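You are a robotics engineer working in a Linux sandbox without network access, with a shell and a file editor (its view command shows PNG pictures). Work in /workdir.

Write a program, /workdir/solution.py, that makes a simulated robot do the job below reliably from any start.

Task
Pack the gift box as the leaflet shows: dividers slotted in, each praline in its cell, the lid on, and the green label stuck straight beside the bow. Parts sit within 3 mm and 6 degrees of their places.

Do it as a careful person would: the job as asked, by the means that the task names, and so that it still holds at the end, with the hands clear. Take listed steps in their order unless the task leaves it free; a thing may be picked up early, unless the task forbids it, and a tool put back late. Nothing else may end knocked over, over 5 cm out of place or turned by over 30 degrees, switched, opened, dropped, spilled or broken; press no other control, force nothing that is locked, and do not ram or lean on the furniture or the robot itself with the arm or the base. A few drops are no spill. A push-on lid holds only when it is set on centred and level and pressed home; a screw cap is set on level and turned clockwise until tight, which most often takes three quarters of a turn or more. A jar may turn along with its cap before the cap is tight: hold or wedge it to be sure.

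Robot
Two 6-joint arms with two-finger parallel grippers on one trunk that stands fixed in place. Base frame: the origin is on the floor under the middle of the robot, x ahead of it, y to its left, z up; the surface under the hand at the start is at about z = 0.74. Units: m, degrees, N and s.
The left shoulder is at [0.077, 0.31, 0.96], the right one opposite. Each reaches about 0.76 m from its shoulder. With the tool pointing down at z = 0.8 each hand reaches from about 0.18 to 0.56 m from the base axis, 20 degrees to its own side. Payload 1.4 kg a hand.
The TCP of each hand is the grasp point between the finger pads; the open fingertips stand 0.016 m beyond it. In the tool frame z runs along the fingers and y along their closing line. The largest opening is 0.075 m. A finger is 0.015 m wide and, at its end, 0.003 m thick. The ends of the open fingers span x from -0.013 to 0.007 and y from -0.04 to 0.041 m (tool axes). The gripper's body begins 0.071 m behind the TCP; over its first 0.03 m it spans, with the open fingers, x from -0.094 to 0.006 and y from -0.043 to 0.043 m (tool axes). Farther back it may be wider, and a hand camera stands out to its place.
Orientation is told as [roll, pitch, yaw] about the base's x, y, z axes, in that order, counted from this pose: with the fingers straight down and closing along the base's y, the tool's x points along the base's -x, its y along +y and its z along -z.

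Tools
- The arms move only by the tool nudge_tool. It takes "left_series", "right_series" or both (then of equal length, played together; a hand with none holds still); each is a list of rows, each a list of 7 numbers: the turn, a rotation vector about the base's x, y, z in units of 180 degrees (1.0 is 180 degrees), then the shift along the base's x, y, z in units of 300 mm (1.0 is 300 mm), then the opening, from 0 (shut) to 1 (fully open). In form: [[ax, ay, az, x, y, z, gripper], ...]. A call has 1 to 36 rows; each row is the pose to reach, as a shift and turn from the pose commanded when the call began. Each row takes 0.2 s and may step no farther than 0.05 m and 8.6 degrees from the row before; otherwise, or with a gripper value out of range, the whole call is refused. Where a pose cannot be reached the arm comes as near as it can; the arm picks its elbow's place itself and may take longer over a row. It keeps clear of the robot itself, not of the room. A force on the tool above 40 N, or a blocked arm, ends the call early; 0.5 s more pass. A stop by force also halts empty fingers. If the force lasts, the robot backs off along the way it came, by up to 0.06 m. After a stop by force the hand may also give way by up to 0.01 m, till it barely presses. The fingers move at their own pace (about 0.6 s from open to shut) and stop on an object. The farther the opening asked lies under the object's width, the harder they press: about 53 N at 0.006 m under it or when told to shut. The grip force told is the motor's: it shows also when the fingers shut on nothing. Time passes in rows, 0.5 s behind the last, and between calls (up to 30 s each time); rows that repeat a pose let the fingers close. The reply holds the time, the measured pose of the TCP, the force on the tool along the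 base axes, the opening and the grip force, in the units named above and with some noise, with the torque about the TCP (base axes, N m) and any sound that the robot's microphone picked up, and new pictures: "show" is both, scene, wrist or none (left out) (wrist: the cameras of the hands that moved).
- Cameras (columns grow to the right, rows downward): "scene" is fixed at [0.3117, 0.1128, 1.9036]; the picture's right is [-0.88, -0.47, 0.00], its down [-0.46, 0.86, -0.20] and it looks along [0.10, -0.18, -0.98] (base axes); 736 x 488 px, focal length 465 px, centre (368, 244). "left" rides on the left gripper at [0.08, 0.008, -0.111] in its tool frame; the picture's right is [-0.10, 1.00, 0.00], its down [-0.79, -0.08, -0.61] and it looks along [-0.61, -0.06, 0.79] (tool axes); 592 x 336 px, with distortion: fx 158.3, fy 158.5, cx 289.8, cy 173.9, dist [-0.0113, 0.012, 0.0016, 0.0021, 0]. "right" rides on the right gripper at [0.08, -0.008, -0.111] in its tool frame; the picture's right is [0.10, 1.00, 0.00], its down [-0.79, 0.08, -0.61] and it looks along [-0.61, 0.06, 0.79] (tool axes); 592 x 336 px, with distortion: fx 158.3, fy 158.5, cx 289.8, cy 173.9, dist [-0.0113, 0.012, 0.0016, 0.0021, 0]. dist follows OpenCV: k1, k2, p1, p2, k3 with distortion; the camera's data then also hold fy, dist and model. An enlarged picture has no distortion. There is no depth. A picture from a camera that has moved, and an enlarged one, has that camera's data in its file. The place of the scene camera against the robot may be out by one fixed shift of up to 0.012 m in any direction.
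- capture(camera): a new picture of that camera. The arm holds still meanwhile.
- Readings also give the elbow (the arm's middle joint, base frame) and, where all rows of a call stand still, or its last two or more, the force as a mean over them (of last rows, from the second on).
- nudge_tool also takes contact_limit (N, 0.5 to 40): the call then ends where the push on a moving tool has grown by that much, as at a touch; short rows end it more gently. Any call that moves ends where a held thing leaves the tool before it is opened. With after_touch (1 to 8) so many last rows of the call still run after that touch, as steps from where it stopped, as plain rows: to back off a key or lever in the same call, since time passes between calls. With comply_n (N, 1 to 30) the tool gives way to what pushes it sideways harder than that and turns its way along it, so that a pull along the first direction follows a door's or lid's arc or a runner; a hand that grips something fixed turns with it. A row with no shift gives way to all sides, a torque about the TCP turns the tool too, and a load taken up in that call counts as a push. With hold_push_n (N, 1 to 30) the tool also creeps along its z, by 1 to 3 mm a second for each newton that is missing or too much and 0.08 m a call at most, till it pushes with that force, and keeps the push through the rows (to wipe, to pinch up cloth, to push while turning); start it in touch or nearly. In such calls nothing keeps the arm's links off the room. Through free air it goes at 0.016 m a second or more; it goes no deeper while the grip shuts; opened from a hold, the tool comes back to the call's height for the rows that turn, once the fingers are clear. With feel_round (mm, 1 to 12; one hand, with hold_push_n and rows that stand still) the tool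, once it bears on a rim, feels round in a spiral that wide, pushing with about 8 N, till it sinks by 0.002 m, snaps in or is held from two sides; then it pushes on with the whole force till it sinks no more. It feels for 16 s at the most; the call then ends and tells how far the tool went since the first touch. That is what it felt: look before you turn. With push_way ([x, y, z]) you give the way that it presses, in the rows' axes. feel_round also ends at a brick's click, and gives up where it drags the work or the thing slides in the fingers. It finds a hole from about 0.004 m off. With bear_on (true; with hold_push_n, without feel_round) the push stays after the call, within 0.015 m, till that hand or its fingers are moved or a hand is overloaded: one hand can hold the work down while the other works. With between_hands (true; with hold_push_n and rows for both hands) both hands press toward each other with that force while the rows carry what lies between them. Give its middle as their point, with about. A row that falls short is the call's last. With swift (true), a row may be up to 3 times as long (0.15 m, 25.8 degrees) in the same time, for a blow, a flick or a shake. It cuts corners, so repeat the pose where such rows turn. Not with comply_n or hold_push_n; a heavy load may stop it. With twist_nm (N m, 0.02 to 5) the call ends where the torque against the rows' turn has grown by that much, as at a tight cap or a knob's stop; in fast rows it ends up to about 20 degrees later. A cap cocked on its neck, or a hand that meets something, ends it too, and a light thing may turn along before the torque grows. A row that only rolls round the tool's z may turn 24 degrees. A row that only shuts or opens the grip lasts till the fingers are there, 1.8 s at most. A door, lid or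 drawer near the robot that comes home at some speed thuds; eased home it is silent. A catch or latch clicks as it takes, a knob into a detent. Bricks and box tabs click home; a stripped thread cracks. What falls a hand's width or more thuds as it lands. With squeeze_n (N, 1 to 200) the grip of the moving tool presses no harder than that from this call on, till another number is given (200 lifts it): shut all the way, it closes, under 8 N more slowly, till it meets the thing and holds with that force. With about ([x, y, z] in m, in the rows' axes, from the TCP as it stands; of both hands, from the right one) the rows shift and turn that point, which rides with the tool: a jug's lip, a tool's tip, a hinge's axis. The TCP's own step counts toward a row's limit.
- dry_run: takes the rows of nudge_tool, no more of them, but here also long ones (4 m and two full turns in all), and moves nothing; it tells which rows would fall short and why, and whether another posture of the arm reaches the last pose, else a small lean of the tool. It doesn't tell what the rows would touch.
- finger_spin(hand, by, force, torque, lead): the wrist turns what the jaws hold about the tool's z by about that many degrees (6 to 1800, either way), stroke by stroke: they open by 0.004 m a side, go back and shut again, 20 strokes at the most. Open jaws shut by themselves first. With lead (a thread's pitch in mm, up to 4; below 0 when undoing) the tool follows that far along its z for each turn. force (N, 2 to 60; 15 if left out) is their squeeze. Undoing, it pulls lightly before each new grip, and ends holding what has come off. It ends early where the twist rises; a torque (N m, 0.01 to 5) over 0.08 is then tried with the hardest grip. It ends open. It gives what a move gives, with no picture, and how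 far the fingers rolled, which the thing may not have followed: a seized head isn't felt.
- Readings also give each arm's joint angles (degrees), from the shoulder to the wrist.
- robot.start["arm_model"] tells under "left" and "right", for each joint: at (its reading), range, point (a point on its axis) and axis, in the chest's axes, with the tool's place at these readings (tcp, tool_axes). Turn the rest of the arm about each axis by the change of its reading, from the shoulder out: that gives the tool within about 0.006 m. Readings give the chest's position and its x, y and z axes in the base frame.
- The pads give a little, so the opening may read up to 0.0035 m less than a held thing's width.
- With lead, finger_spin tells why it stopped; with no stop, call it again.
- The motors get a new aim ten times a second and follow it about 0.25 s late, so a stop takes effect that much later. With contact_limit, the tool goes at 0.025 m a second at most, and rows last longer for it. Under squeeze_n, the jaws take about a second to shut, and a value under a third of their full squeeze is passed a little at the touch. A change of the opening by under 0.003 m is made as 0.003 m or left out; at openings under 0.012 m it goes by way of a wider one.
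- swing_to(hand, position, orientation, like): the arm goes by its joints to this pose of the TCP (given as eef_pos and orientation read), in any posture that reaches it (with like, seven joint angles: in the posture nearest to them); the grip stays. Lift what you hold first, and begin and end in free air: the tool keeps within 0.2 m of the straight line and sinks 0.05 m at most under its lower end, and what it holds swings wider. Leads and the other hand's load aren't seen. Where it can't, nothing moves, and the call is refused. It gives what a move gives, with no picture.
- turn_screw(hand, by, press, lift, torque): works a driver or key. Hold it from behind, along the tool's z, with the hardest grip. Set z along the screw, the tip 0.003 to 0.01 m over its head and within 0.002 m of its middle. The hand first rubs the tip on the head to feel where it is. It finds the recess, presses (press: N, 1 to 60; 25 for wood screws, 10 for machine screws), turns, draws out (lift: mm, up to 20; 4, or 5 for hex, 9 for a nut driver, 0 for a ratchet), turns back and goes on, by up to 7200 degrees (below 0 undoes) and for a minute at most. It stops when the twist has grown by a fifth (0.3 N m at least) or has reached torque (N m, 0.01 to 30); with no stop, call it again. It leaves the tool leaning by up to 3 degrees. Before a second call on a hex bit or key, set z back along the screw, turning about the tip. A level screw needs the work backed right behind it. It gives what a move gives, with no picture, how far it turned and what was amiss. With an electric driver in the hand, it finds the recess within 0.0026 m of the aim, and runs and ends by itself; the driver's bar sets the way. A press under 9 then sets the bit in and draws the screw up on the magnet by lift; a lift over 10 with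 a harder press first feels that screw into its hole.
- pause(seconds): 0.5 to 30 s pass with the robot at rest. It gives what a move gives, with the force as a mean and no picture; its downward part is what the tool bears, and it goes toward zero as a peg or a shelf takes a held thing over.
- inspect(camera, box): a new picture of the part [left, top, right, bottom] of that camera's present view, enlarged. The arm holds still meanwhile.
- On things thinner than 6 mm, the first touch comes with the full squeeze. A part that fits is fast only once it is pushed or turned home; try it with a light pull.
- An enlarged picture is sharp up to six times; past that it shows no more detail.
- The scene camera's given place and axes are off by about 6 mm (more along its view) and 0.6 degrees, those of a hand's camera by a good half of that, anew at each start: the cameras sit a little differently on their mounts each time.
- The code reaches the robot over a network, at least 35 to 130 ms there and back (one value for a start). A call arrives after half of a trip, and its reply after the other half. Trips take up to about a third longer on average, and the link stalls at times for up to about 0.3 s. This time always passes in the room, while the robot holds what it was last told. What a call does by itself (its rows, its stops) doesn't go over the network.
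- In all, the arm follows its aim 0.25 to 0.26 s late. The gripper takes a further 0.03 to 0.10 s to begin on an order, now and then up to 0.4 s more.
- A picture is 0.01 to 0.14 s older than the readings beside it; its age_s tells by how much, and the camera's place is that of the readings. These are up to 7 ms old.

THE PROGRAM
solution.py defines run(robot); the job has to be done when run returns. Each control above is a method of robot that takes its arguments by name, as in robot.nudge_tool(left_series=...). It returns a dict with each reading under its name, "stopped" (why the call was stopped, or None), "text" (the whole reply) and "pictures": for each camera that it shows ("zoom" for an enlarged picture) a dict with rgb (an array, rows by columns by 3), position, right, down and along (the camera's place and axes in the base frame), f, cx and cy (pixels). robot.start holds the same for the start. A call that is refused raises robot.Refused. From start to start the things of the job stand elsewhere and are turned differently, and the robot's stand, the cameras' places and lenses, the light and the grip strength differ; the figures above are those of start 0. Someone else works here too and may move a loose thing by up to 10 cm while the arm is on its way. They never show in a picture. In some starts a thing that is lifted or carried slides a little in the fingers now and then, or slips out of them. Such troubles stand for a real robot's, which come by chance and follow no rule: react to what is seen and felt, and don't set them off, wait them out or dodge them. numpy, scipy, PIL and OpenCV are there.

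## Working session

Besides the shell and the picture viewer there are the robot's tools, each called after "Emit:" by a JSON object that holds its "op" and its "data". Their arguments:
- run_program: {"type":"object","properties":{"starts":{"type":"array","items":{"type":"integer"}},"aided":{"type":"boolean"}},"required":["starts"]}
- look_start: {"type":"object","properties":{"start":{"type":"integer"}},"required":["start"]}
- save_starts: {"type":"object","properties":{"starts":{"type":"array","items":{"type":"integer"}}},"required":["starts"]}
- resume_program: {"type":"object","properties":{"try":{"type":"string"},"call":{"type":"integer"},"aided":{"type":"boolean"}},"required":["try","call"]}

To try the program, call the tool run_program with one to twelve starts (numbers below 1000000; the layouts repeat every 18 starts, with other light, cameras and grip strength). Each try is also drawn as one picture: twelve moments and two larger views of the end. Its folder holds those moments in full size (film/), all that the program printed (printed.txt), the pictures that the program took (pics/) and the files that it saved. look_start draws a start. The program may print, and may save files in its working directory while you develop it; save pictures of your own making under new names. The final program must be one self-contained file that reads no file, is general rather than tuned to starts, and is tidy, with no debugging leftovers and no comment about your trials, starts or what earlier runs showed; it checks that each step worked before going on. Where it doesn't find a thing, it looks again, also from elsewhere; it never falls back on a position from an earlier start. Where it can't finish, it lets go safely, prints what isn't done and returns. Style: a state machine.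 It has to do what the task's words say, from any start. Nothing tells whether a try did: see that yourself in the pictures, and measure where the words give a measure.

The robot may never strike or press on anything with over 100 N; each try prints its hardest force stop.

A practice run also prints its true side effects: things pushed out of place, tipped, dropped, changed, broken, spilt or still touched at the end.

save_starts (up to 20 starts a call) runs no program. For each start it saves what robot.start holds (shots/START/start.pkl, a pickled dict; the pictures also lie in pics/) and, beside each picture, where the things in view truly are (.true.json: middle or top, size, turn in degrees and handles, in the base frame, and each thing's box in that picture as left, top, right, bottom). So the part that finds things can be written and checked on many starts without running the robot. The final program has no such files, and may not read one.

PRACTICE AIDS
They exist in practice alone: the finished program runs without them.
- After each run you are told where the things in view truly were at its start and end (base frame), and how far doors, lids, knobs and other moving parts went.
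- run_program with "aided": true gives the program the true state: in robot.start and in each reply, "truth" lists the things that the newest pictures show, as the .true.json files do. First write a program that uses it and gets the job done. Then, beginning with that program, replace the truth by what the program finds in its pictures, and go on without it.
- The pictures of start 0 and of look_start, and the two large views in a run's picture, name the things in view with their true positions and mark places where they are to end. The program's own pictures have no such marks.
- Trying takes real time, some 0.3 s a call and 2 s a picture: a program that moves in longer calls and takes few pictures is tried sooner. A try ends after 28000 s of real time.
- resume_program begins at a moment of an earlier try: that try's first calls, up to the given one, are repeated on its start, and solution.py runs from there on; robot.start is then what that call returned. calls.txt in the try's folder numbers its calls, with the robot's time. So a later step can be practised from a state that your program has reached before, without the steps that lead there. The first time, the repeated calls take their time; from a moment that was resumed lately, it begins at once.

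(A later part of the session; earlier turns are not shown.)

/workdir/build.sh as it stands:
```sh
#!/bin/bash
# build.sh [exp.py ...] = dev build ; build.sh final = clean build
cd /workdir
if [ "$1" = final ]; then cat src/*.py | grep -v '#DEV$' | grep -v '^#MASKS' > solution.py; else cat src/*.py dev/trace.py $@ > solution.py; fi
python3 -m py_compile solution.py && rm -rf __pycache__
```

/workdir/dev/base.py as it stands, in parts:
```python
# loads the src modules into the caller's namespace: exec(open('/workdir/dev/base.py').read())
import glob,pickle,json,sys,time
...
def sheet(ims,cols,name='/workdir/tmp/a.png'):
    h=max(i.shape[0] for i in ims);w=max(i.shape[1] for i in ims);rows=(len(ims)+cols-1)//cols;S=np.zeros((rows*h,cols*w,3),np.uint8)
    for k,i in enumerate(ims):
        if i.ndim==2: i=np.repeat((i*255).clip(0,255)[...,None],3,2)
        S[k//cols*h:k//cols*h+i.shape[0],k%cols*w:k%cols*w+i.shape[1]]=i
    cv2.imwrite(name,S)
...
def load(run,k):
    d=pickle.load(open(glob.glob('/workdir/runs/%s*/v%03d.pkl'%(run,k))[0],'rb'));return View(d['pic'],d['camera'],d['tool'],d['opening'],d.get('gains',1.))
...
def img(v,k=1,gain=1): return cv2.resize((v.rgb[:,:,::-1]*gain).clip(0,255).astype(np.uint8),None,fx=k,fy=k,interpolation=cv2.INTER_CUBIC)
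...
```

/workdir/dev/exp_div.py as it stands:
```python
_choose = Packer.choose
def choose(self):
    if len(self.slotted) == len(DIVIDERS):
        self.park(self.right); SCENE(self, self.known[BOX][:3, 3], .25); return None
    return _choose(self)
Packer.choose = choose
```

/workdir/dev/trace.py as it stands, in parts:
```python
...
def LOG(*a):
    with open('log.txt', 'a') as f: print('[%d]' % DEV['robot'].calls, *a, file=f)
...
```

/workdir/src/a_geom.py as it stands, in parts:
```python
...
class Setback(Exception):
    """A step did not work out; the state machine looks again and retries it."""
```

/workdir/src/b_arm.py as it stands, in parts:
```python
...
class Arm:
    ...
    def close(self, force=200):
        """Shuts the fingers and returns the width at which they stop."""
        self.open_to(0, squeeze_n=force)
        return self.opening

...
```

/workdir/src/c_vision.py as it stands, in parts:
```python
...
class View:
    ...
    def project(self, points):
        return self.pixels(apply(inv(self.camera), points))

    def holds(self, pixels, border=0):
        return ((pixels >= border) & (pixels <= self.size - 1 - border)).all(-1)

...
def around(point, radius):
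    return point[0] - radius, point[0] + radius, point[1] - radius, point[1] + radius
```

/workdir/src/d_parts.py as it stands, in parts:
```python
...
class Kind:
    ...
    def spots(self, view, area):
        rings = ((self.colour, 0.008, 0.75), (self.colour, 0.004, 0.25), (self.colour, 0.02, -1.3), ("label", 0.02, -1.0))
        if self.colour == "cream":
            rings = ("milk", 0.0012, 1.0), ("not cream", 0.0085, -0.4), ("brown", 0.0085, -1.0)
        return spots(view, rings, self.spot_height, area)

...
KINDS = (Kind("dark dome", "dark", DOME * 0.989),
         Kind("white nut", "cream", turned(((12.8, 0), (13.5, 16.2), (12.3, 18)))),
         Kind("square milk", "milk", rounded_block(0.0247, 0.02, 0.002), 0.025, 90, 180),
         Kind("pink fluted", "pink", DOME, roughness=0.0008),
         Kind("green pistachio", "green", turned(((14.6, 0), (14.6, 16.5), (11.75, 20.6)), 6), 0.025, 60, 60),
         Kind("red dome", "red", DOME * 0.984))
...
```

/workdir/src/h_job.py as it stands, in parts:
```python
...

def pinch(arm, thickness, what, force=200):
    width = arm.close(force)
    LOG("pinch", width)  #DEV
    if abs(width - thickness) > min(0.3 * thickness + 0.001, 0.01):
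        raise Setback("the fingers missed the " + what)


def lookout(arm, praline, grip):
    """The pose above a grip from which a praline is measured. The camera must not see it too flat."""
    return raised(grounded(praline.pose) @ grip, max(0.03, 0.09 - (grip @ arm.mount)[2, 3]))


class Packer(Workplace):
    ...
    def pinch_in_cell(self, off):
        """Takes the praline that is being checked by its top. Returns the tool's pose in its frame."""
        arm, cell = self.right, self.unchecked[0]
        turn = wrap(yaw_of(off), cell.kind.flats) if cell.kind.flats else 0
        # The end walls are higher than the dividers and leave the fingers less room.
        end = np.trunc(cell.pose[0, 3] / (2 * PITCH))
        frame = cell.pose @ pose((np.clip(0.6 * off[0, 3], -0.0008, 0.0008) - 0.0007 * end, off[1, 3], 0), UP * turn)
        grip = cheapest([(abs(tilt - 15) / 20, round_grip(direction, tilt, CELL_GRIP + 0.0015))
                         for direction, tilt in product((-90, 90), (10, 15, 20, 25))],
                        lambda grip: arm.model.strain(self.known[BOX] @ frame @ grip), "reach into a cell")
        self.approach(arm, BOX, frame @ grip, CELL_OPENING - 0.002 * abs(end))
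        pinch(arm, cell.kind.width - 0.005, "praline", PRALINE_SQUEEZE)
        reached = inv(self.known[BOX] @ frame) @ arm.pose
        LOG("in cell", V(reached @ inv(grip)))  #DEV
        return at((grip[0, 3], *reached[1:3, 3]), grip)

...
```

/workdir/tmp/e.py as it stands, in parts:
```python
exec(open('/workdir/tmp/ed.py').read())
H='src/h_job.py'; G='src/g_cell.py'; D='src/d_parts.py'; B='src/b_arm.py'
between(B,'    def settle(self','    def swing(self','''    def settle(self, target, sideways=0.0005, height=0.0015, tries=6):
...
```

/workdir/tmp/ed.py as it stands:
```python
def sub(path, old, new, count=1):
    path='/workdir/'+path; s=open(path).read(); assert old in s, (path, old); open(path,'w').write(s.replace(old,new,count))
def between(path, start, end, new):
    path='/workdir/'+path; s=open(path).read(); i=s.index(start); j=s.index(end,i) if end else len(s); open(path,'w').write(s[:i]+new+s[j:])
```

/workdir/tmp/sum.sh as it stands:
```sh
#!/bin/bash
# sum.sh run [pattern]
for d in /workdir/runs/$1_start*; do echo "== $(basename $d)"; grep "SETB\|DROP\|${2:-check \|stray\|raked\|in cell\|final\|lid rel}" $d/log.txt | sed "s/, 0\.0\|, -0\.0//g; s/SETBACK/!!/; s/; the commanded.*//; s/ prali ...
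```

Emit:
{"op": "run_program", "data": {"starts": [59,60,74,66]}}

```text
start 59: the program ran to its end; ended at 537 s after 222 calls; force stops 0; side effects: none; picture: runs/034_start59/film.png
truly, at the start (base frame, m): praline box middle [0.384, -0.087, 0.756], turned -54.0 degrees; long divider middle [0.59, -0.403, 0.752], turned -97.0 degrees; short divider middle [0.52, -0.293, 0.752], turned -7.0 degrees; short divider middle [0.514, -0.343, 0.752], turned -7.0 degrees; short divider middle [0.507, -0.392, 0.752], turned -7.0 degrees; short divider middle [0.501, -0.442, 0.752], turned -7.0 degrees; short divider middle [0.495, -0.492, 0.752], turned -7.0 degrees; dark dome praline middle [0.441, 0.136, 0.755], turned -135.0 degrees; dark dome praline middle [0.448, 0.07, 0.756], turned 31.0 degrees; white nut praline middle [0.589, 0.252, 0.754], turned -92.0 degrees; white nut praline middle [0.696, 0.16, 0.749], turned -82.0 degrees; square milk praline middle [0.454, 0.277, 0.755], turned -34.0 degrees; square milk praline middle [0.473, 0.2, 0.755], turned -92.0 degrees; pink fluted praline middle [0.527, 0.14, 0.756], turned -92.0 degrees; pink fluted praline middle [0.533, 0.051, 0.754], turned -13.0 degrees; green pistachio praline middle [0.609, 0.177, 0.755], turned 99.0 degrees
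truly, at the end (base frame, m): praline box middle [0.335, -0.164, 0.756], turned -30.0 degrees; long divider middle [0.335, -0.164, 0.753], turned 150.0 degrees; short divider middle [0.403, -0.202, 0.753], turned 61.0 degrees; short divider middle [0.37, -0.183, 0.753], turned 60.0 degrees; short divider middle [0.336, -0.164, 0.753], turned 60.0 degrees; short divider middle [0.301, -0.144, 0.753], turned 61.0 degrees; short divider middle [0.267, -0.125, 0.752], turned 61.0 degrees; dark dome praline middle [0.441, 0.136, 0.755], turned -135.0 degrees; dark dome praline middle [0.448, 0.07, 0.756], turned 31.0 degrees; white nut praline middle [0.589, 0.252, 0.754], turned -92.0 degrees; white nut praline middle [0.696, 0.16, 0.749], turned -82.0 degrees; square milk praline middle [0.454, 0.277, 0.755], turned -34.0 degrees; square milk praline middle [0.473, 0.2, 0.755], turned -92.0 degrees; pink fluted praline middle [0.527, 0.14, 0.756], turned -92.0 degrees; pink fluted praline middle [0.533, 0.051, 0.754], turned -13.0 degrees; green pistachio praline middle [0.609, 0.177, 0.755], turned 99.0 degrees
Not done: pack a dark dome praline, pack a white nut praline, pack a square milk praline, pack a pink fluted praline, pack a green pistachio praline, pack a red dome praline, pack a red dome praline, pack a green pistachio praline, pack a pink fluted praline, pack a square milk praline, pack a white nut praline, pack a dark dome praline, put the lid on, stick the label on

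start 60: the program ran to its end; ended at 546 s after 223 calls; force stops 0; side effects: none; picture: runs/034_start60/film.png
truly, at the start (base frame, m): praline box middle [0.467, -0.151, 0.756], turned -87.0 degrees; long divider middle [0.557, -0.431, 0.752], turned -83.0 degrees; short divider middle [0.462, -0.342, 0.752], turned 7.0 degrees; short divider middle [0.468, -0.391, 0.752], turned 7.0 degrees; short divider middle [0.474, -0.441, 0.752], turned 7.0 degrees; short divider middle [0.481, -0.491, 0.752], turned 7.0 degrees; short divider middle [0.487, -0.54, 0.752], turned 7.0 degrees; dark dome praline middle [0.385, 0.026, 0.751], turned 27.0 degrees; dark dome praline middle [0.385, -0.047, 0.751], turned -76.0 degrees; white nut praline middle [0.641, 0.244, 0.752], turned -64.0 degrees; white nut praline middle [0.622, 0.176, 0.754], turned 150.0 degrees; square milk praline middle [0.311, 0.191, 0.75], turned -114.0 degrees; square milk praline middle [0.416, 0.15, 0.75], turned 179.0 degrees; pink fluted praline middle [0.548, 0.113, 0.756], turned -90.0 degrees; pink fluted praline middle [0.565, 0.039, 0.756], turned -68.0 degrees; green pistachio praline middle [0.641, 0.123, 0.753], turned 49.0 degrees
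truly, at the end (base frame, m): praline box middle [0.35, -0.168, 0.756], turned 150.0 degrees; long divider middle [0.35, -0.168, 0.753], turned 150.0 degrees; short divider middle [0.418, -0.206, 0.753], turned 60.0 degrees; short divider middle [0.384, -0.187, 0.753], turned 60.0 degrees; short divider middle [0.351, -0.168, 0.753], turned 60.0 degrees; short divider middle [0.316, -0.149, 0.753], turned 61.0 degrees; short divider middle [0.282, -0.129, 0.752], turned 61.0 degrees; dark dome praline middle [0.385, 0.026, 0.751], turned 27.0 degrees; dark dome praline middle [0.385, -0.047, 0.751], turned -76.0 degrees; white nut praline middle [0.641, 0.244, 0.752], turned -64.0 degrees; white nut praline middle [0.622, 0.176, 0.754], turned 150.0 degrees; square milk praline middle [0.311, 0.191, 0.75], turned -114.0 degrees; square milk praline middle [0.416, 0.15, 0.75], turned 179.0 degrees; pink fluted praline middle [0.548, 0.113, 0.756], turned -90.0 degrees; pink fluted praline middle [0.565, 0.039, 0.756], turned -68.0 degrees; green pistachio praline middle [0.641, 0.123, 0.753], turned 49.0 degrees
Not done: pack a dark dome praline, pack a white nut praline, pack a square milk praline, pack a pink fluted praline, pack a green pistachio praline, pack a red dome praline, pack a red dome praline, pack a green pistachio praline, pack a pink fluted praline, pack a square milk praline, pack a white nut praline, pack a dark dome praline, put the lid on, stick the label on

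start 74: the program ran to its end; ended at 521 s after 223 calls; force stops 0; side effects: none; picture: runs/034_start74/film.png
truly, at the start (base frame, m): praline box middle [0.491, -0.157, 0.756], turned -99.0 degrees; long divider middle [0.539, -0.466, 0.752], turned -107.0 degrees; short divider middle [0.489, -0.346, 0.752], turned -17.0 degrees; short divider middle [0.474, -0.394, 0.752], turned -17.0 degrees; short divider middle [0.46, -0.441, 0.752], turned -17.0 degrees; short divider middle [0.445, -0.489, 0.752], turned -17.0 degrees; short divider middle [0.43, -0.537, 0.752], turned -17.0 degrees; dark dome praline middle [0.434, 0.109, 0.751], turned 94.0 degrees; dark dome praline middle [0.526, 0.072, 0.756], turned 143.0 degrees; white nut praline middle [0.721, 0.277, 0.749], turned 19.0 degrees; white nut praline middle [0.768, 0.198, 0.749], turned 100.0 degrees; square milk praline middle [0.635, 0.284, 0.75], turned 56.0 degrees; square milk praline middle [0.549, 0.162, 0.755], turned -99.0 degrees; pink fluted praline middle [0.577, 0.103, 0.756], turned -123.0 degrees; pink fluted praline middle [0.595, 0.044, 0.756], turned -90.0 degrees; green pistachio praline middle [0.652, 0.102, 0.755], turned -90.0 degrees
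truly, at the end (base frame, m): praline box middle [0.348, -0.158, 0.756], turned 150.0 degrees; long divider middle [0.348, -0.158, 0.753], turned 150.0 degrees; short divider middle [0.416, -0.197, 0.753], turned 60.0 degrees; short divider middle [0.382, -0.177, 0.753], turned 60.0 degrees; short divider middle [0.348, -0.157, 0.753], turned 60.0 degrees; short divider middle [0.315, -0.137, 0.753], turned 60.0 degrees; short divider middle [0.28, -0.118, 0.753], turned 59.0 degrees; dark dome praline middle [0.434, 0.109, 0.751], turned 94.0 degrees; dark dome praline middle [0.526, 0.072, 0.756], turned 143.0 degrees; white nut praline middle [0.721, 0.277, 0.749], turned 19.0 degrees; white nut praline middle [0.768, 0.198, 0.749], turned 100.0 degrees; square milk praline middle [0.635, 0.284, 0.75], turned 56.0 degrees; square milk praline middle [0.549, 0.162, 0.755], turned -99.0 degrees; pink fluted praline middle [0.577, 0.103, 0.756], turned -123.0 degrees; pink fluted praline middle [0.595, 0.044, 0.756], turned -90.0 degrees; green pistachio praline middle [0.652, 0.102, 0.755], turned -90.0 degrees
Not done: pack a dark dome praline, pack a white nut praline, pack a square milk praline, pack a pink fluted praline, pack a green pistachio praline, pack a red dome praline, pack a red dome praline, pack a green pistachio praline, pack a pink fluted praline, pack a square milk praline, pack a white nut praline, pack a dark dome praline, put the lid on, stick the label on

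start 66: the program ran to its end; ended at 528 s after 226 calls; force stops 0; side effects: none; picture: runs/034_start66/film.png
truly, at the start (base frame, m): praline box middle [0.402, -0.098, 0.756], turned 82.0 degrees; long divider middle [0.476, -0.4, 0.752], turned -72.0 degrees; short divider middle [0.366, -0.331, 0.752], turned 18.0 degrees; short divider middle [0.382, -0.378, 0.752], turned 18.0 degrees; short divider middle [0.397, -0.426, 0.752], turned 18.0 degrees; short divider middle [0.413, -0.474, 0.752], turned 18.0 degrees; short divider middle [0.428, -0.521, 0.752], turned 18.0 degrees; dark dome praline middle [0.396, 0.12, 0.756], turned 143.0 degrees; dark dome praline middle [0.378, 0.061, 0.754], turned -57.0 degrees; white nut praline middle [0.725, 0.238, 0.749], turned 97.0 degrees; white nut praline middle [0.511, 0.269, 0.752], turned 97.0 degrees; square milk praline middle [0.334, 0.29, 0.754], turned -67.0 degrees; square milk praline middle [0.351, 0.201, 0.755], turned 48.0 degrees; pink fluted praline middle [0.441, 0.164, 0.756], turned -78.0 degrees; pink fluted praline middle [0.435, 0.073, 0.754], turned -98.0 degrees; green pistachio praline middle [0.522, 0.178, 0.755], turned -154.0 degrees
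truly, at the end (base frame, m): praline box middle [0.354, -0.139, 0.756], turned -18.0 degrees; long divider middle [0.354, -0.139, 0.753], turned -18.0 degrees; short divider middle [0.429, -0.163, 0.753], turned 72.0 degrees; short divider middle [0.391, -0.151, 0.753], turned 72.0 degrees; short divider middle [0.354, -0.139, 0.753], turned 72.0 degrees; short divider middle [0.318, -0.126, 0.753], turned 72.0 degrees; short divider middle [0.28, -0.114, 0.752], turned 72.0 degrees; dark dome praline middle [0.396, 0.12, 0.756], turned 143.0 degrees; dark dome praline middle [0.378, 0.061, 0.754], turned -57.0 degrees; white nut praline middle [0.725, 0.238, 0.749], turned 97.0 degrees; white nut praline middle [0.511, 0.269, 0.752], turned 97.0 degrees; square milk praline middle [0.334, 0.29, 0.754], turned -67.0 degrees; square milk praline middle [0.351, 0.201, 0.755], turned 48.0 degrees; pink fluted praline middle [0.441, 0.164, 0.756], turned -78.0 degrees; pink fluted praline middle [0.435, 0.073, 0.754], turned -98.0 degrees; green pistachio praline middle [0.522, 0.178, 0.755], turned -154.0 degrees
Not done: pack a dark dome praline, pack a white nut praline, pack a square milk praline, pack a pink fluted praline, pack a green pistachio praline, pack a red dome praline, pack a red dome praline, pack a green pistachio praline, pack a pink fluted praline, pack a square milk praline, pack a white nut praline, pack a dark dome praline, put the lid on, stick the label on
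```

```bash
cd /workdir; tmp/sum.sh 034 "TEXT.*reach" ; for d in runs/034*; do echo $d; python3 - $d <<'E'
import sys,re
L=open(sys.argv[1]+'/log.txt').read()
for m in re.finditer(r'entered (\[.*?\]) (\S+) (\S+)\n.*swept (\[.*?\]) (\[.*?\])\n.*height (\[.*?\]) (\[.*?\])\n.*height (\[.*?\]) (\[.*?\])',L):
    e,w,o,s,f,h,g,h2,g2=[eval(x) for x in m.groups()]
    print('  push %.1f side %.1f yaw %.1f z %.1f| swept side %.1f z %.1f F %.1f | z %.1f F %.1f | z %.1f F %.1f'%(e[0]*w,e[1]*o,e[5],e[2],s[1]*o,s[2],f[2],h[2],g[2],h2[2],g2[2]))
E
done; grep -h opened runs/034_start59/log.txt
```

```text
== 034_start59
[29] !! the box is not where it was
== 034_start60
== 034_start66
== 034_start74
runs/034_start59
  push -1.9 side -0.6 yaw -0.0 z 19.2| swept side -0.5 z 6.6 F 0.7 | z 3.6 F -0.2 | z 1.2 F 5.7
  push -1.3 side -1.7 yaw -0.1 z 18.7| swept side 0.2 z 6.9 F 0.2 | z 4.1 F -0.1 | z 0.2 F 3.1
  push -0.6 side -1.7 yaw -0.1 z 18.2| swept side 0.5 z 7.5 F -0.4 | z 4.3 F 0.4 | z 0.2 F 3.0
  push -0.7 side -1.0 yaw 0.0 z 19.2| swept side -0.1 z 7.4 F 0.0 | z 4.9 F 0.3 | z -0.0 F 2.8
  push -0.2 side -2.2 yaw 0.0 z 18.5| swept side 0.8 z 7.0 F 0.4 | z 4.3 F -0.4 | z 0.8 F 2.7
  push -1.2 side -1.8 yaw -0.0 z 18.4| swept side 0.2 z 8.3 F 0.2 | z 4.6 F -0.5 | z 0.1 F 3.0
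runs/034_start60
  push 2.9 side -1.4 yaw 0.2 z 19.9| swept side 0.4 z 6.4 F 0.9 | z 4.7 F 0.0 | z 1.2 F 3.2
  push -1.6 side -1.2 yaw -0.2 z 18.2| swept side -0.2 z 6.4 F -0.6 | z 4.7 F 0.3 | z 0.6 F 2.6
  push -1.1 side -1.2 yaw -0.1 z 18.8| swept side 1.4 z 7.2 F -1.2 | z 4.9 F 0.0 | z 0.7 F 2.9
  push -1.7 side -1.3 yaw 0.0 z 19.0| swept side -0.0 z 8.3 F 0.7 | z 4.1 F -0.6 | z 0.5 F 2.7
  push -0.6 side -1.8 yaw -0.1 z 18.4| swept side 1.1 z 5.7 F 0.6 | z 3.5 F -0.7 | z 1.3 F 2.7
  push -0.2 side -2.0 yaw 0.0 z 19.9| swept side 0.3 z 7.2 F -0.1 | z 3.8 F -0.1 | z 2.8 F 8.4
runs/034_start66
  push -0.0 side -1.8 yaw 0.1 z 18.4| swept side 0.5 z 7.0 F 0.1 | z 5.0 F 0.6 | z 0.1 F 3.6
  push -0.5 side -1.3 yaw -0.2 z 18.6| swept side 0.2 z 8.3 F 0.7 | z 5.7 F 0.5 | z 0.4 F 2.8
  push -0.8 side -1.9 yaw 0.0 z 18.6| swept side 3.3 z 8.1 F 0.3 | z 4.3 F 0.2 | z 0.5 F 2.9
  push -0.3 side -2.0 yaw -0.0 z 18.3| swept side 0.2 z 8.1 F -0.2 | z 4.4 F -0.4 | z 0.6 F 2.3
  push -1.2 side -1.6 yaw -0.4 z 19.3| swept side 1.0 z 9.1 F 0.2 | z 4.1 F -0.2 | z 0.7 F 2.5
  push -1.1 side -0.9 yaw -0.1 z 19.3| swept side 0.5 z 7.0 F -0.5 | z 5.8 F 0.6 | z 0.2 F 3.0
runs/034_start74
  push -2.3 side -1.3 yaw -0.0 z 18.6| swept side 0.9 z 8.3 F -0.1 | z 3.7 F -0.5 | z 1.8 F 4.3
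  push -0.8 side -1.8 yaw -0.0 z 19.5| swept side -0.1 z 6.0 F -0.2 | z 4.4 F -0.3 | z 0.2 F 3.7
  push -0.6 side -0.9 yaw 0.0 z 18.6| swept side 0.8 z 6.7 F -0.3 | z 6.6 F 0.2 | z 0.3 F 2.5
  push -0.5 side -1.1 yaw 0.0 z 18.2| swept side 0.3 z 8.9 F -0.3 | z 4.6 F -0.3 | z 0.8 F 2.5
  push -0.2 side -1.6 yaw 0.0 z 19.7| swept side 1.0 z 7.2 F -0.3 | z 2.5 F -0.7 | z 0.5 F 1.9
  push -1.0 side -1.2 yaw -0.1 z 19.0| swept side -0.7 z 5.8 F -0.4 | z 3.2 F -0.4 | z 0.5 F 3.9
[43] opened 0.0022 0.0162
[89] opened 0.0011 0.0081
[113] opened 0.0014 0.0084
[137] opened 0.0011 0.0081
[164] opened 0.0014 0.0084
[192] opened 0.0014 0.0084
[218] opened 0.0011 0.0081
```

```bash
cd /workdir; grep -v "settle\|measure box\|recognise" runs/033_start70/log.txt | grep -A14 -m1 "not in its cell" | cut -c1-130; ls runs/033_start70 | grep '^v' | tail -22 | tr '\n' ' '; sed -n 150,237p src/c_vision.py
```

```text
[418] SETBACK the white nut praline is not in its cell
[418] STATE recover 956.4 918
[420] STATE choose 961.4 920
[420] STATE search_praline 961.4 920
[452] SETBACK a praline is not to be seen
[452] STATE recover 1045.6 1002
[454] STATE choose 1050.4 1004
[454] STATE search_praline 1050.4 1004
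[487] SETBACK a praline is not to be seen
[487] STATE recover 1133.3 1085
[489] STATE choose 1138.0 1088
[489] STATE search_praline 1138.0 1088
[522] SETBACK a praline is not to be seen
[522] STATE recover 1221.2 1165
[524] STATE choose 1226.0 1168
v684.pkl v686.pkl v688.pkl v690.pkl v692.pkl v695.pkl v697.pkl v702.pkl v703.pkl v705.pkl v708.pkl v710.pkl v712.pkl v714.pkl v716.pkl v719.pkl v721.pkl v723.pkl v725.pkl v727.pkl v730.pkl v732.pkl         for rows, inside, outside in model(inv(seen)[:3, 3]):
            pixels, ahead, inward = (view.pixels(apply(seen, rows[:, :3] + 1e-4 * step))
                                     for step in (0, rows[:, 3:6], unit(rows[:, 6:9])))
            normals = unit(ahead - pixels)[:, ::-1] * [1, -1]
            normals *= np.sign(((pixels - inward) * normals).sum(1))[:, None]
            found, good = find_steps(view, pixels, normals, view.mask(inside), view.mask(outside), max(reach, 1.5 * tolerance))
            shown = view.holds(pixels, 4) & (view.sample(view.clear, pixels[None])[0] > 0.5)
            matches.append(np.hstack([rows[:, :3], found, normals])[good & shown])
            total += shown.sum()
        points, found, normals = np.split(np.vstack(matches), [3, 5], axis=1)
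        for turn in range(6):
            scale = max(tolerance - 0.5, 0.4 * reach / 2 ** turn, reach / 10)
            moved = apply(seen, points)
            misses = ((view.pixels(moved) - found) * normals).sum(1)
            by_shift = np.c_[normals, -(normals * moved[:, :2]).sum(1) / moved[:, 2]]
            by_shift = by_shift * (view.focal / moved[:, 2:]) @ seen[:3, :3]
            slopes = np.c_[by_shift, np.radians(np.cross(points, by_shift))]
            weights = 1 / (1 + (misses / scale) ** 2) ** 2 / (6 * scale ** 2)
            curvature = slopes.T @ (slopes * weights[:, None]) + stiffness
            step = np.linalg.solve(curvature, slopes.T @ (weights * misses) + stiffness @ as_vector(inv(prior) @ seen))
            seen = seen @ pose(-step[:3], -step[3:])
    hits = int((np.abs(misses) < tolerance).sum())
    TRACE(view, points, found, misses, seen)  #DEV
    return Fit(view.camera @ seen, inv(curvature), hits, hits / max(total, 20))


def search(view, pattern, area, yaws, cell=0.003):
    """Where a flat pattern shows best on the table: (score, pose).

    The pattern lists (colour, height, weight, region(x, y)); area is (x0, x1, y0, y1).
    """
    radius, layers = pattern
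    x, y = np.meshgrid(np.arange(area[0] - radius, area[1] + radius, cell),
                       np.arange(area[2] - radius, area[3] + radius, cell), indexing="ij")
    maps = []
    for colour, height, _, _ in layers:
        pixels = view.project(np.stack([x, y, np.full_like(x, TABLE + height)], -1))
        maps.append(view.sample(view.mask(colour) * view.clear, pixels))
    steps = np.arange(-int(radius / cell), int(radius / cell) + 1) * cell
    u, v = np.meshgrid(steps, steps, indexing="ij")
    scores = []
    for yaw in np.radians(yaws):
        local = u * np.cos(yaw) + v * np.sin(yaw), v * np.cos(yaw) - u * np.sin(yaw)
        regions = [region(*local).astype(np.float32) for _, _, _, region in layers]
        scores.append(sum(cv2.filter2D(image, -1, region * layer[2] / region.sum())
                          for image, region, layer in zip(maps, regions, layers)))
    scores = np.array(scores) * ((x >= area[0]) & (x <= area[1]) & (y >= area[2]) & (y <= area[3]))
    way, i, j = np.unravel_index(scores.argmax(), scores.shape)
    return float(scores.max()), pose((x[i, j], y[i, j], TABLE), UP * yaws[way])


def spots(view, rings, height, area, cell=0.003):
    """Round things at this height above the table: (score, position) of each one.

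    rings lists (colour, radius, weight); they are circles that face the camera.
    """
    x, y = np.meshgrid(np.arange(area[0], area[1], cell), np.arange(area[2], area[3], cell), indexing="ij")
    seen = apply(inv(view.camera), np.stack([x, y, np.full_like(x, TABLE + height)], -1)).astype(np.float32)
    right = unit(np.cross(seen, [0, 1, 0]))
    down = unit(np.cross(seen, right))
    score = 0
    for colour, radius, weight in rings:
        mask = view.mask(colour) * view.clear
        for angle in np.radians(np.arange(0, 360, 40)):
            pixels = view.pixels(seen + radius * (np.cos(angle) * right + np.sin(angle) * down))
            score = score + view.sample(mask, pixels) * weight / 9
    score = cv2.GaussianBlur(score, (0, 0), 0.5) * view.holds(view.pixels(seen), 8) * (seen[..., 2] > 0.05)
    found = []
    while score.max() > 0.55:
        k = np.unravel_index(score.argmax(), score.shape)
        near = np.hypot(x - x[k], y - y[k]) < 0.024
        peak = near * np.maximum(score - 0.8 * score[k], 0)
        found.append((float(score[k]), np.array([np.average(x, weights=peak), np.average(y, weights=peak), TABLE])))
        score[near] = 0
    return found


def within(length, width, x0=0.0, y0=0.0):
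    return lambda x, y: (np.abs(x - x0) <= length / 2) & (np.abs(y - y0) <= width / 2)


def band(length, width, thickness):
    outer, inner = within(length, width), within(length - 2 * thickness, width - 2 * thickness)
    return lambda x, y: outer(x, y) & ~inner(x, y)


def around(point, radius):
    return point[0] - radius, point[0] + radius, point[1] - radius, point[1] + radius
```

```bash
cd /workdir; sed -n 1,149p src/c_vision.py
```

```text
# ---------------------------------------------------------------------------- pictures

# Ranges of log(red / green), log(blue / green) and lightness against the picture's bright parts.
COLOURS = {
    "any": ((-9, 9), (-9, 9), (-1, 9)),
    "hand": ((-0.25, 0.25), (-0.5, 0.3), (-1, 0.55)),
    "reddish": ((0.33, 9), (-0.5, 0.4)),
    "maroon": ((0.33, 9), (-0.14, 0.4), (-1, 0.52)),
    "lining": ((0.74, 9), (-0.3, 0.4), (-1, 0.3)),
    "veiled": ((0.12, 9), (-0.12, 0.4), (-1, 0.62)),
    "gold": ((0.0, 0.5), (-9, -0.68)),
    "wood": ((0.2, 0.62), (-0.68, -0.24)),
    "label": ((-9, -0.38), (-9, -0.7)),
    "dark": ((0.07, 0.3), (-0.27, 0.0), (-1, 0.38)),
    "milk": ((0.2, 0.46), (-0.46, -0.19), (0.12, 0.62)),
    "brown": ((0.18, 0.7), (-0.6, -0.03)),
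    "cream": ((-0.03, 0.11), (-0.3, -0.12), (0.55, 9)),
    "pink": ((0.3, 0.75), (-0.04, 0.25), (0.36, 9)),
    "green": ((-0.42, -0.15), (-0.8, -0.35)),
    "red": ((1.05, 9), (-9, 9)),
}


class View:
    """An undistorted picture with its camera's pose and soft masks of the parts' colours."""

    def __init__(self, picture, camera=None, tool=None, opening=FULL_OPENING, gains=1.0):
        self.rgb = (picture["rgb"] * gains).astype(np.float32)
        self.size = np.array(self.rgb.shape[1::-1])
        self.focal = picture["f"]
        self.centre = np.array([picture["cx"], picture["cy"]]) - 0.5
        self.camera = stated_camera(picture) if camera is None else camera
        self.tool, self.opening = tool, opening
        NOTE_VIEW(self, picture, gains)  #DEV
        soft = cv2.GaussianBlur(self.rgb, (0, 0), 0.8) + 4
        self.u, self.v = np.log(soft[..., 0] / soft[..., 1]), np.log(soft[..., 2] / soft[..., 1])
        self.light = soft.mean(2) / np.percentile(soft[::4, ::4].mean(2), 90)
        self.masks = {}

    def pixels(self, seen):
        return seen[..., :2] / np.maximum(seen[..., 2:], 1e-3) * self.focal + self.centre

    def project(self, points):
        return self.pixels(apply(inv(self.camera), points))

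    def holds(self, pixels, border=0):
        return ((pixels >= border) & (pixels <= self.size - 1 - border)).all(-1)

    @staticmethod
    def sample(image, pixels):
        pixels = pixels.astype(np.float32)
        return cv2.remap(image, pixels[..., 0], pixels[..., 1], cv2.INTER_LINEAR)

    def mask(self, name):
        """A colour's soft mask; 'not a b' is whatever shows neither colour."""
        if name not in self.masks:
            first, *others = name.split()
            self.masks[name] = (np.prod([1 - self.mask(other) for other in others], axis=0)
                                if first == "not" else self.tinted(*COLOURS[first]))
        return self.masks[name]

    def tinted(self, u, v, light=(0, 9)):
        """How well each pixel lies within these ranges of redness, blueness and lightness."""
        mask = 1.0
        for image, (low, high), soft in ((self.u, u, 0.03), (self.v, v, 0.03), (self.light, light, 0.03)):
            mask = mask * ramp(image, low - soft, low + soft) * ramp(-image, -high - soft, -high + soft)
        return mask

    @cached_property
    def clear(self):
        """What the camera's own hand does not hide."""
        clear = np.ones(self.rgb.shape[:2], np.float32)
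        for body in hand_bodies(self.opening) if self.tool is not None else ():
            cv2.fillConvexPoly(clear, cv2.convexHull(self.project(apply(self.tool, body)).astype(np.int32)), 0)
        return cv2.erode(clear, np.ones((9, 9)))


def stated_camera(picture):
    left, _, right = np.linalg.svd(np.array([picture["right"], picture["down"], picture["along"]]).T)
    camera = pose(picture["position"])
    camera[:3, :3] = left @ right
    return camera


def edge(start, end, inward, step=0.002, trim=0.002):
    """Rows of (point, direction, way to the inside) along a straight edge of a model."""
    start, end = np.array(start, float), np.array(end, float)
    length, direction = norm(end - start), unit(end - start)
    along = np.linspace(trim, length - trim, max(1, int(length / step)))[:, None]
    return np.hstack([start + along * direction, np.tile([*direction, *inward], (len(along), 1))])


def outline(corners, eye, step=0.002):
    """The edges that bound a convex body as seen from the eye."""
    middle = corners.mean(0)
    forward = unit(middle - eye)
    across = np.linalg.svd(forward[None])[2][1:]
    flat = (corners - eye) @ across.T / ((corners - eye) @ forward)[:, None]
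    ring = corners[cv2.convexHull(flat.astype(np.float32), returnPoints=False).ravel()]
    return np.vstack([edge(a, b, middle - a, step, min(step, norm(b - a)) / 2)
                      for a, b in zip(ring, np.roll(ring, 1, axis=0))])


def find_steps(view, pixels, normals, inside, outside, reach):
    """Along each normal, the place where the inside colour gives way to the outside one."""
    offsets = np.arange(-reach - 4, reach + 4.01, 0.5)
    lines = pixels[:, None] + normals[:, None] * offsets[:, None]
    count, rows = len(offsets) - 16, np.arange(len(pixels))

    def moved(values, by):
        return values[:, 8 + by:8 + by + count]
    inner, outer, colours = (view.sample(image, lines) for image in (inside, outside, view.rgb))
    match = np.minimum(moved(inner, -6) + moved(inner, -4), moved(outer, 4) + moved(outer, 6)) / 2
    contrast = norm(moved(colours, 2) - moved(colours, -2), axis=2)
    score = (match > 0.5) * match * contrast / (contrast + 15) * (1 - 0.3 * np.abs(offsets[8:-8]) / reach)
    best = score.argmax(1)
    profile = colours[rows[:, None], best[:, None] + np.arange(3, 14)]
    change = profile[:, -1] - profile[:, 0]
    slope = np.maximum((np.diff(profile, axis=1) * change[:, None]).sum(2), 0) ** 2
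    offset = offsets[best + 8] + slope @ (np.arange(10) / 2 - 2.25) / (slope.sum(1) + 1e-9)
    found = pixels + normals * offset[:, None]
    return found, (score[rows, best] > 0) & view.holds(found, 4) & (norm(change, axis=1) > 8)


@dataclass
class Fit:
    pose: np.ndarray
    covariance: np.ndarray
    hits: int
    share: float


def as_vector(frame):
    return np.r_[frame[:3, 3], rotation_vector(frame)]


def track(view, model, guess, spread, reaches=(16, 8, 4, 2, 2), start=None, roughness=0.0):
    """Fits a model's edges to a picture, given a guess with this spread in its own axes.

    model(eye) lists (edge rows, inside colour, outside colour) as seen from the eye.
    The true edges may stray from the model's by the roughness.
    """
    prior = inv(view.camera) @ guess
    tolerance = max(0.9, roughness * view.focal / max(prior[2, 3], 0.05))
    seen, stiffness = prior if start is None else inv(view.camera) @ start, np.diag(1 / np.square(spread))
    for reach in reaches:
        matches, total = [], 0
```

```bash
cd /workdir; ls runs/033_start70 | grep '^v4[1-5]' | tr '\n' ' '; python3 - <<'E'
exec(open('/workdir/dev/base.py').read())
P=np.array([.376,-.247,.75]); ims=[]
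for f in sorted(glob.glob('/workdir/runs/033_start70/v4[2-5]*.pkl')):
    k=int(f[-7:-4]); v=load('033_start70',k); u=v.project(P)
    if v.holds(u,3):
        im=img(v); cv2.circle(im,tuple(u.astype(int)),25,(0,255,255),1); cv2.putText(im,str(k),(5,20),0,.6,(0,0,255),2); ims.append(im)
        print(k,KINDS[1].spots(v,around(P,.04)))
sheet(ims[:6],3)
E
```

```text
v411.pkl v412.pkl v417.pkl v418.pkl v422.pkl v423.pkl v425.pkl v428.pkl v430.pkl v432.pkl v434.pkl v436.pkl v439.pkl v441.pkl v443.pkl v445.pkl v447.pkl v450.pkl v452.pkl v457.pkl v458.pkl 422 []
423 []
425 []
432 []
434 []
443 []
445 []
447 []
457 []
458 []
```

View /workdir/tmp/a.png

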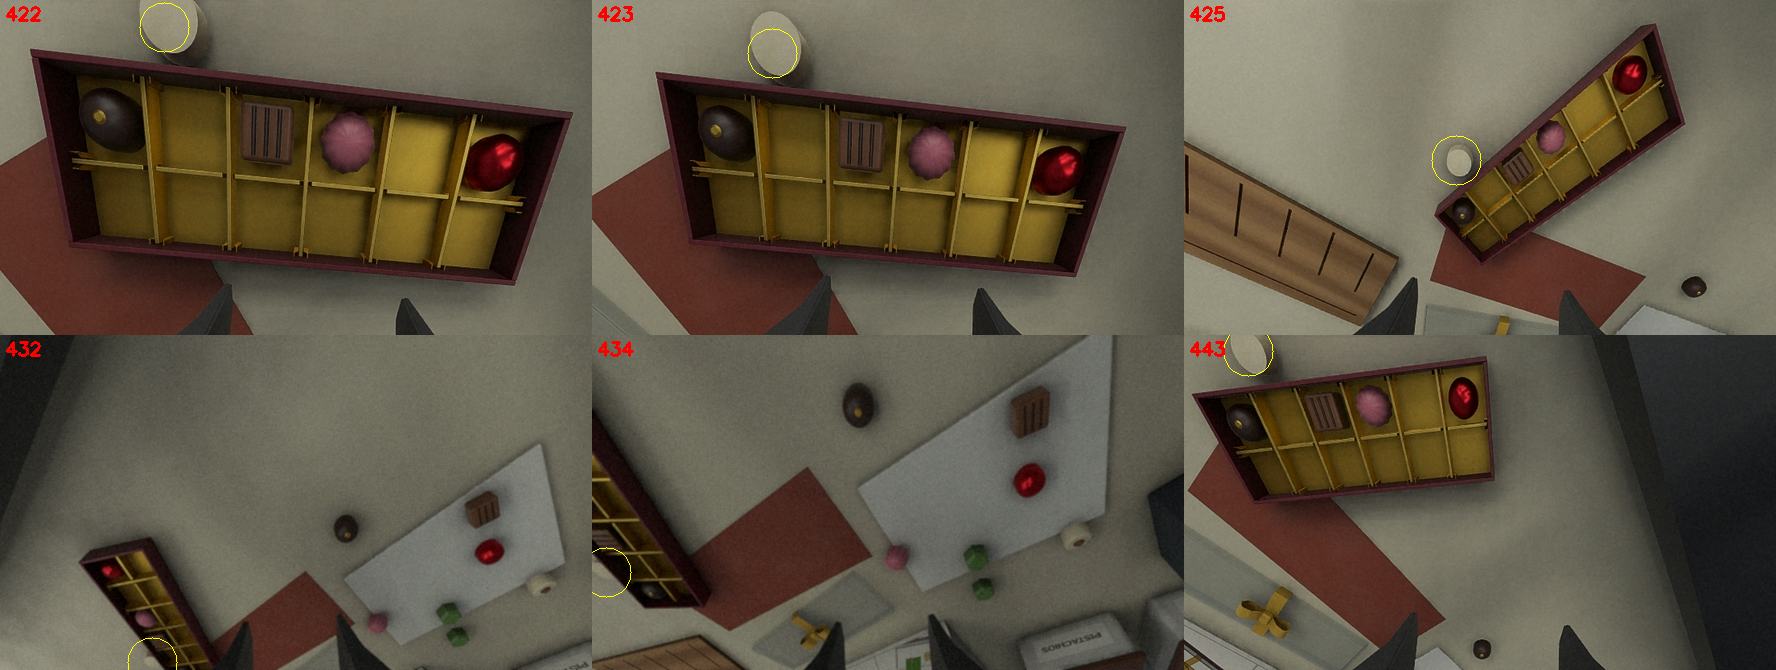

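```bash
cd /workdir; python3 - <<'E'
exec(open('/workdir/tmp/ed.py').read())
H='src/h_job.py'
between(H,'def pinch(','def lookout(','''def pinch(arm, thickness, what, force=200):
    """Shuts the fingers on a thing. The pads give, so the opening reads less than its thickness."""
    width = arm.close(force)
    LOG("pinch", width)  #DEV
    if not max(0.25 * thickness, thickness - 0.013) < width < 1.02 * thickness + 0.001:
        raise Setback("the fingers missed the " + what)


''')
sub(H,"pinch(arm, cell.kind.width - 0.005,","pinch(arm, cell.kind.width,")
E
grep -h "pinch" runs/03[0234]*/log.txt | awk '{print $3}' | sort -n | uniq -c | awk '{printf "%s:%s ",$2,$1}'; ./build.sh
```

```text
0.0:3 0.0011:18 0.0012:12 0.0013:45 0.0014:20 0.0015:6 0.0021:5 0.0022:11 0.0023:1 0.0025:1 0.019:1 0.0194:1 0.0198:1 0.0214:1 0.0216:1 0.022:2 0.0221:1 0.0222:1 0.0225:3 0.0226:3 0.0227:9 0.0228:5 0.0229:10 0.023:3 0.0231:5 0.0232:11 0.0233:5 0.0234:6 0.0235:4 0.0236:16 0.0237:9 0.0238:24 0.0239:20 0.024:3 0.0241:18 0.0242:1 0.0243:1 0.0244:1 0.0245:2 0.0252:2 0.0255:2 0.0256:5 0.0257:4 0.0258:5 0.0259:7 0.026:6 0.0262:2 0.0263:1 0.0292:2 0.0608:2 0.0609:1 0.061:1 0.0611:1 
```

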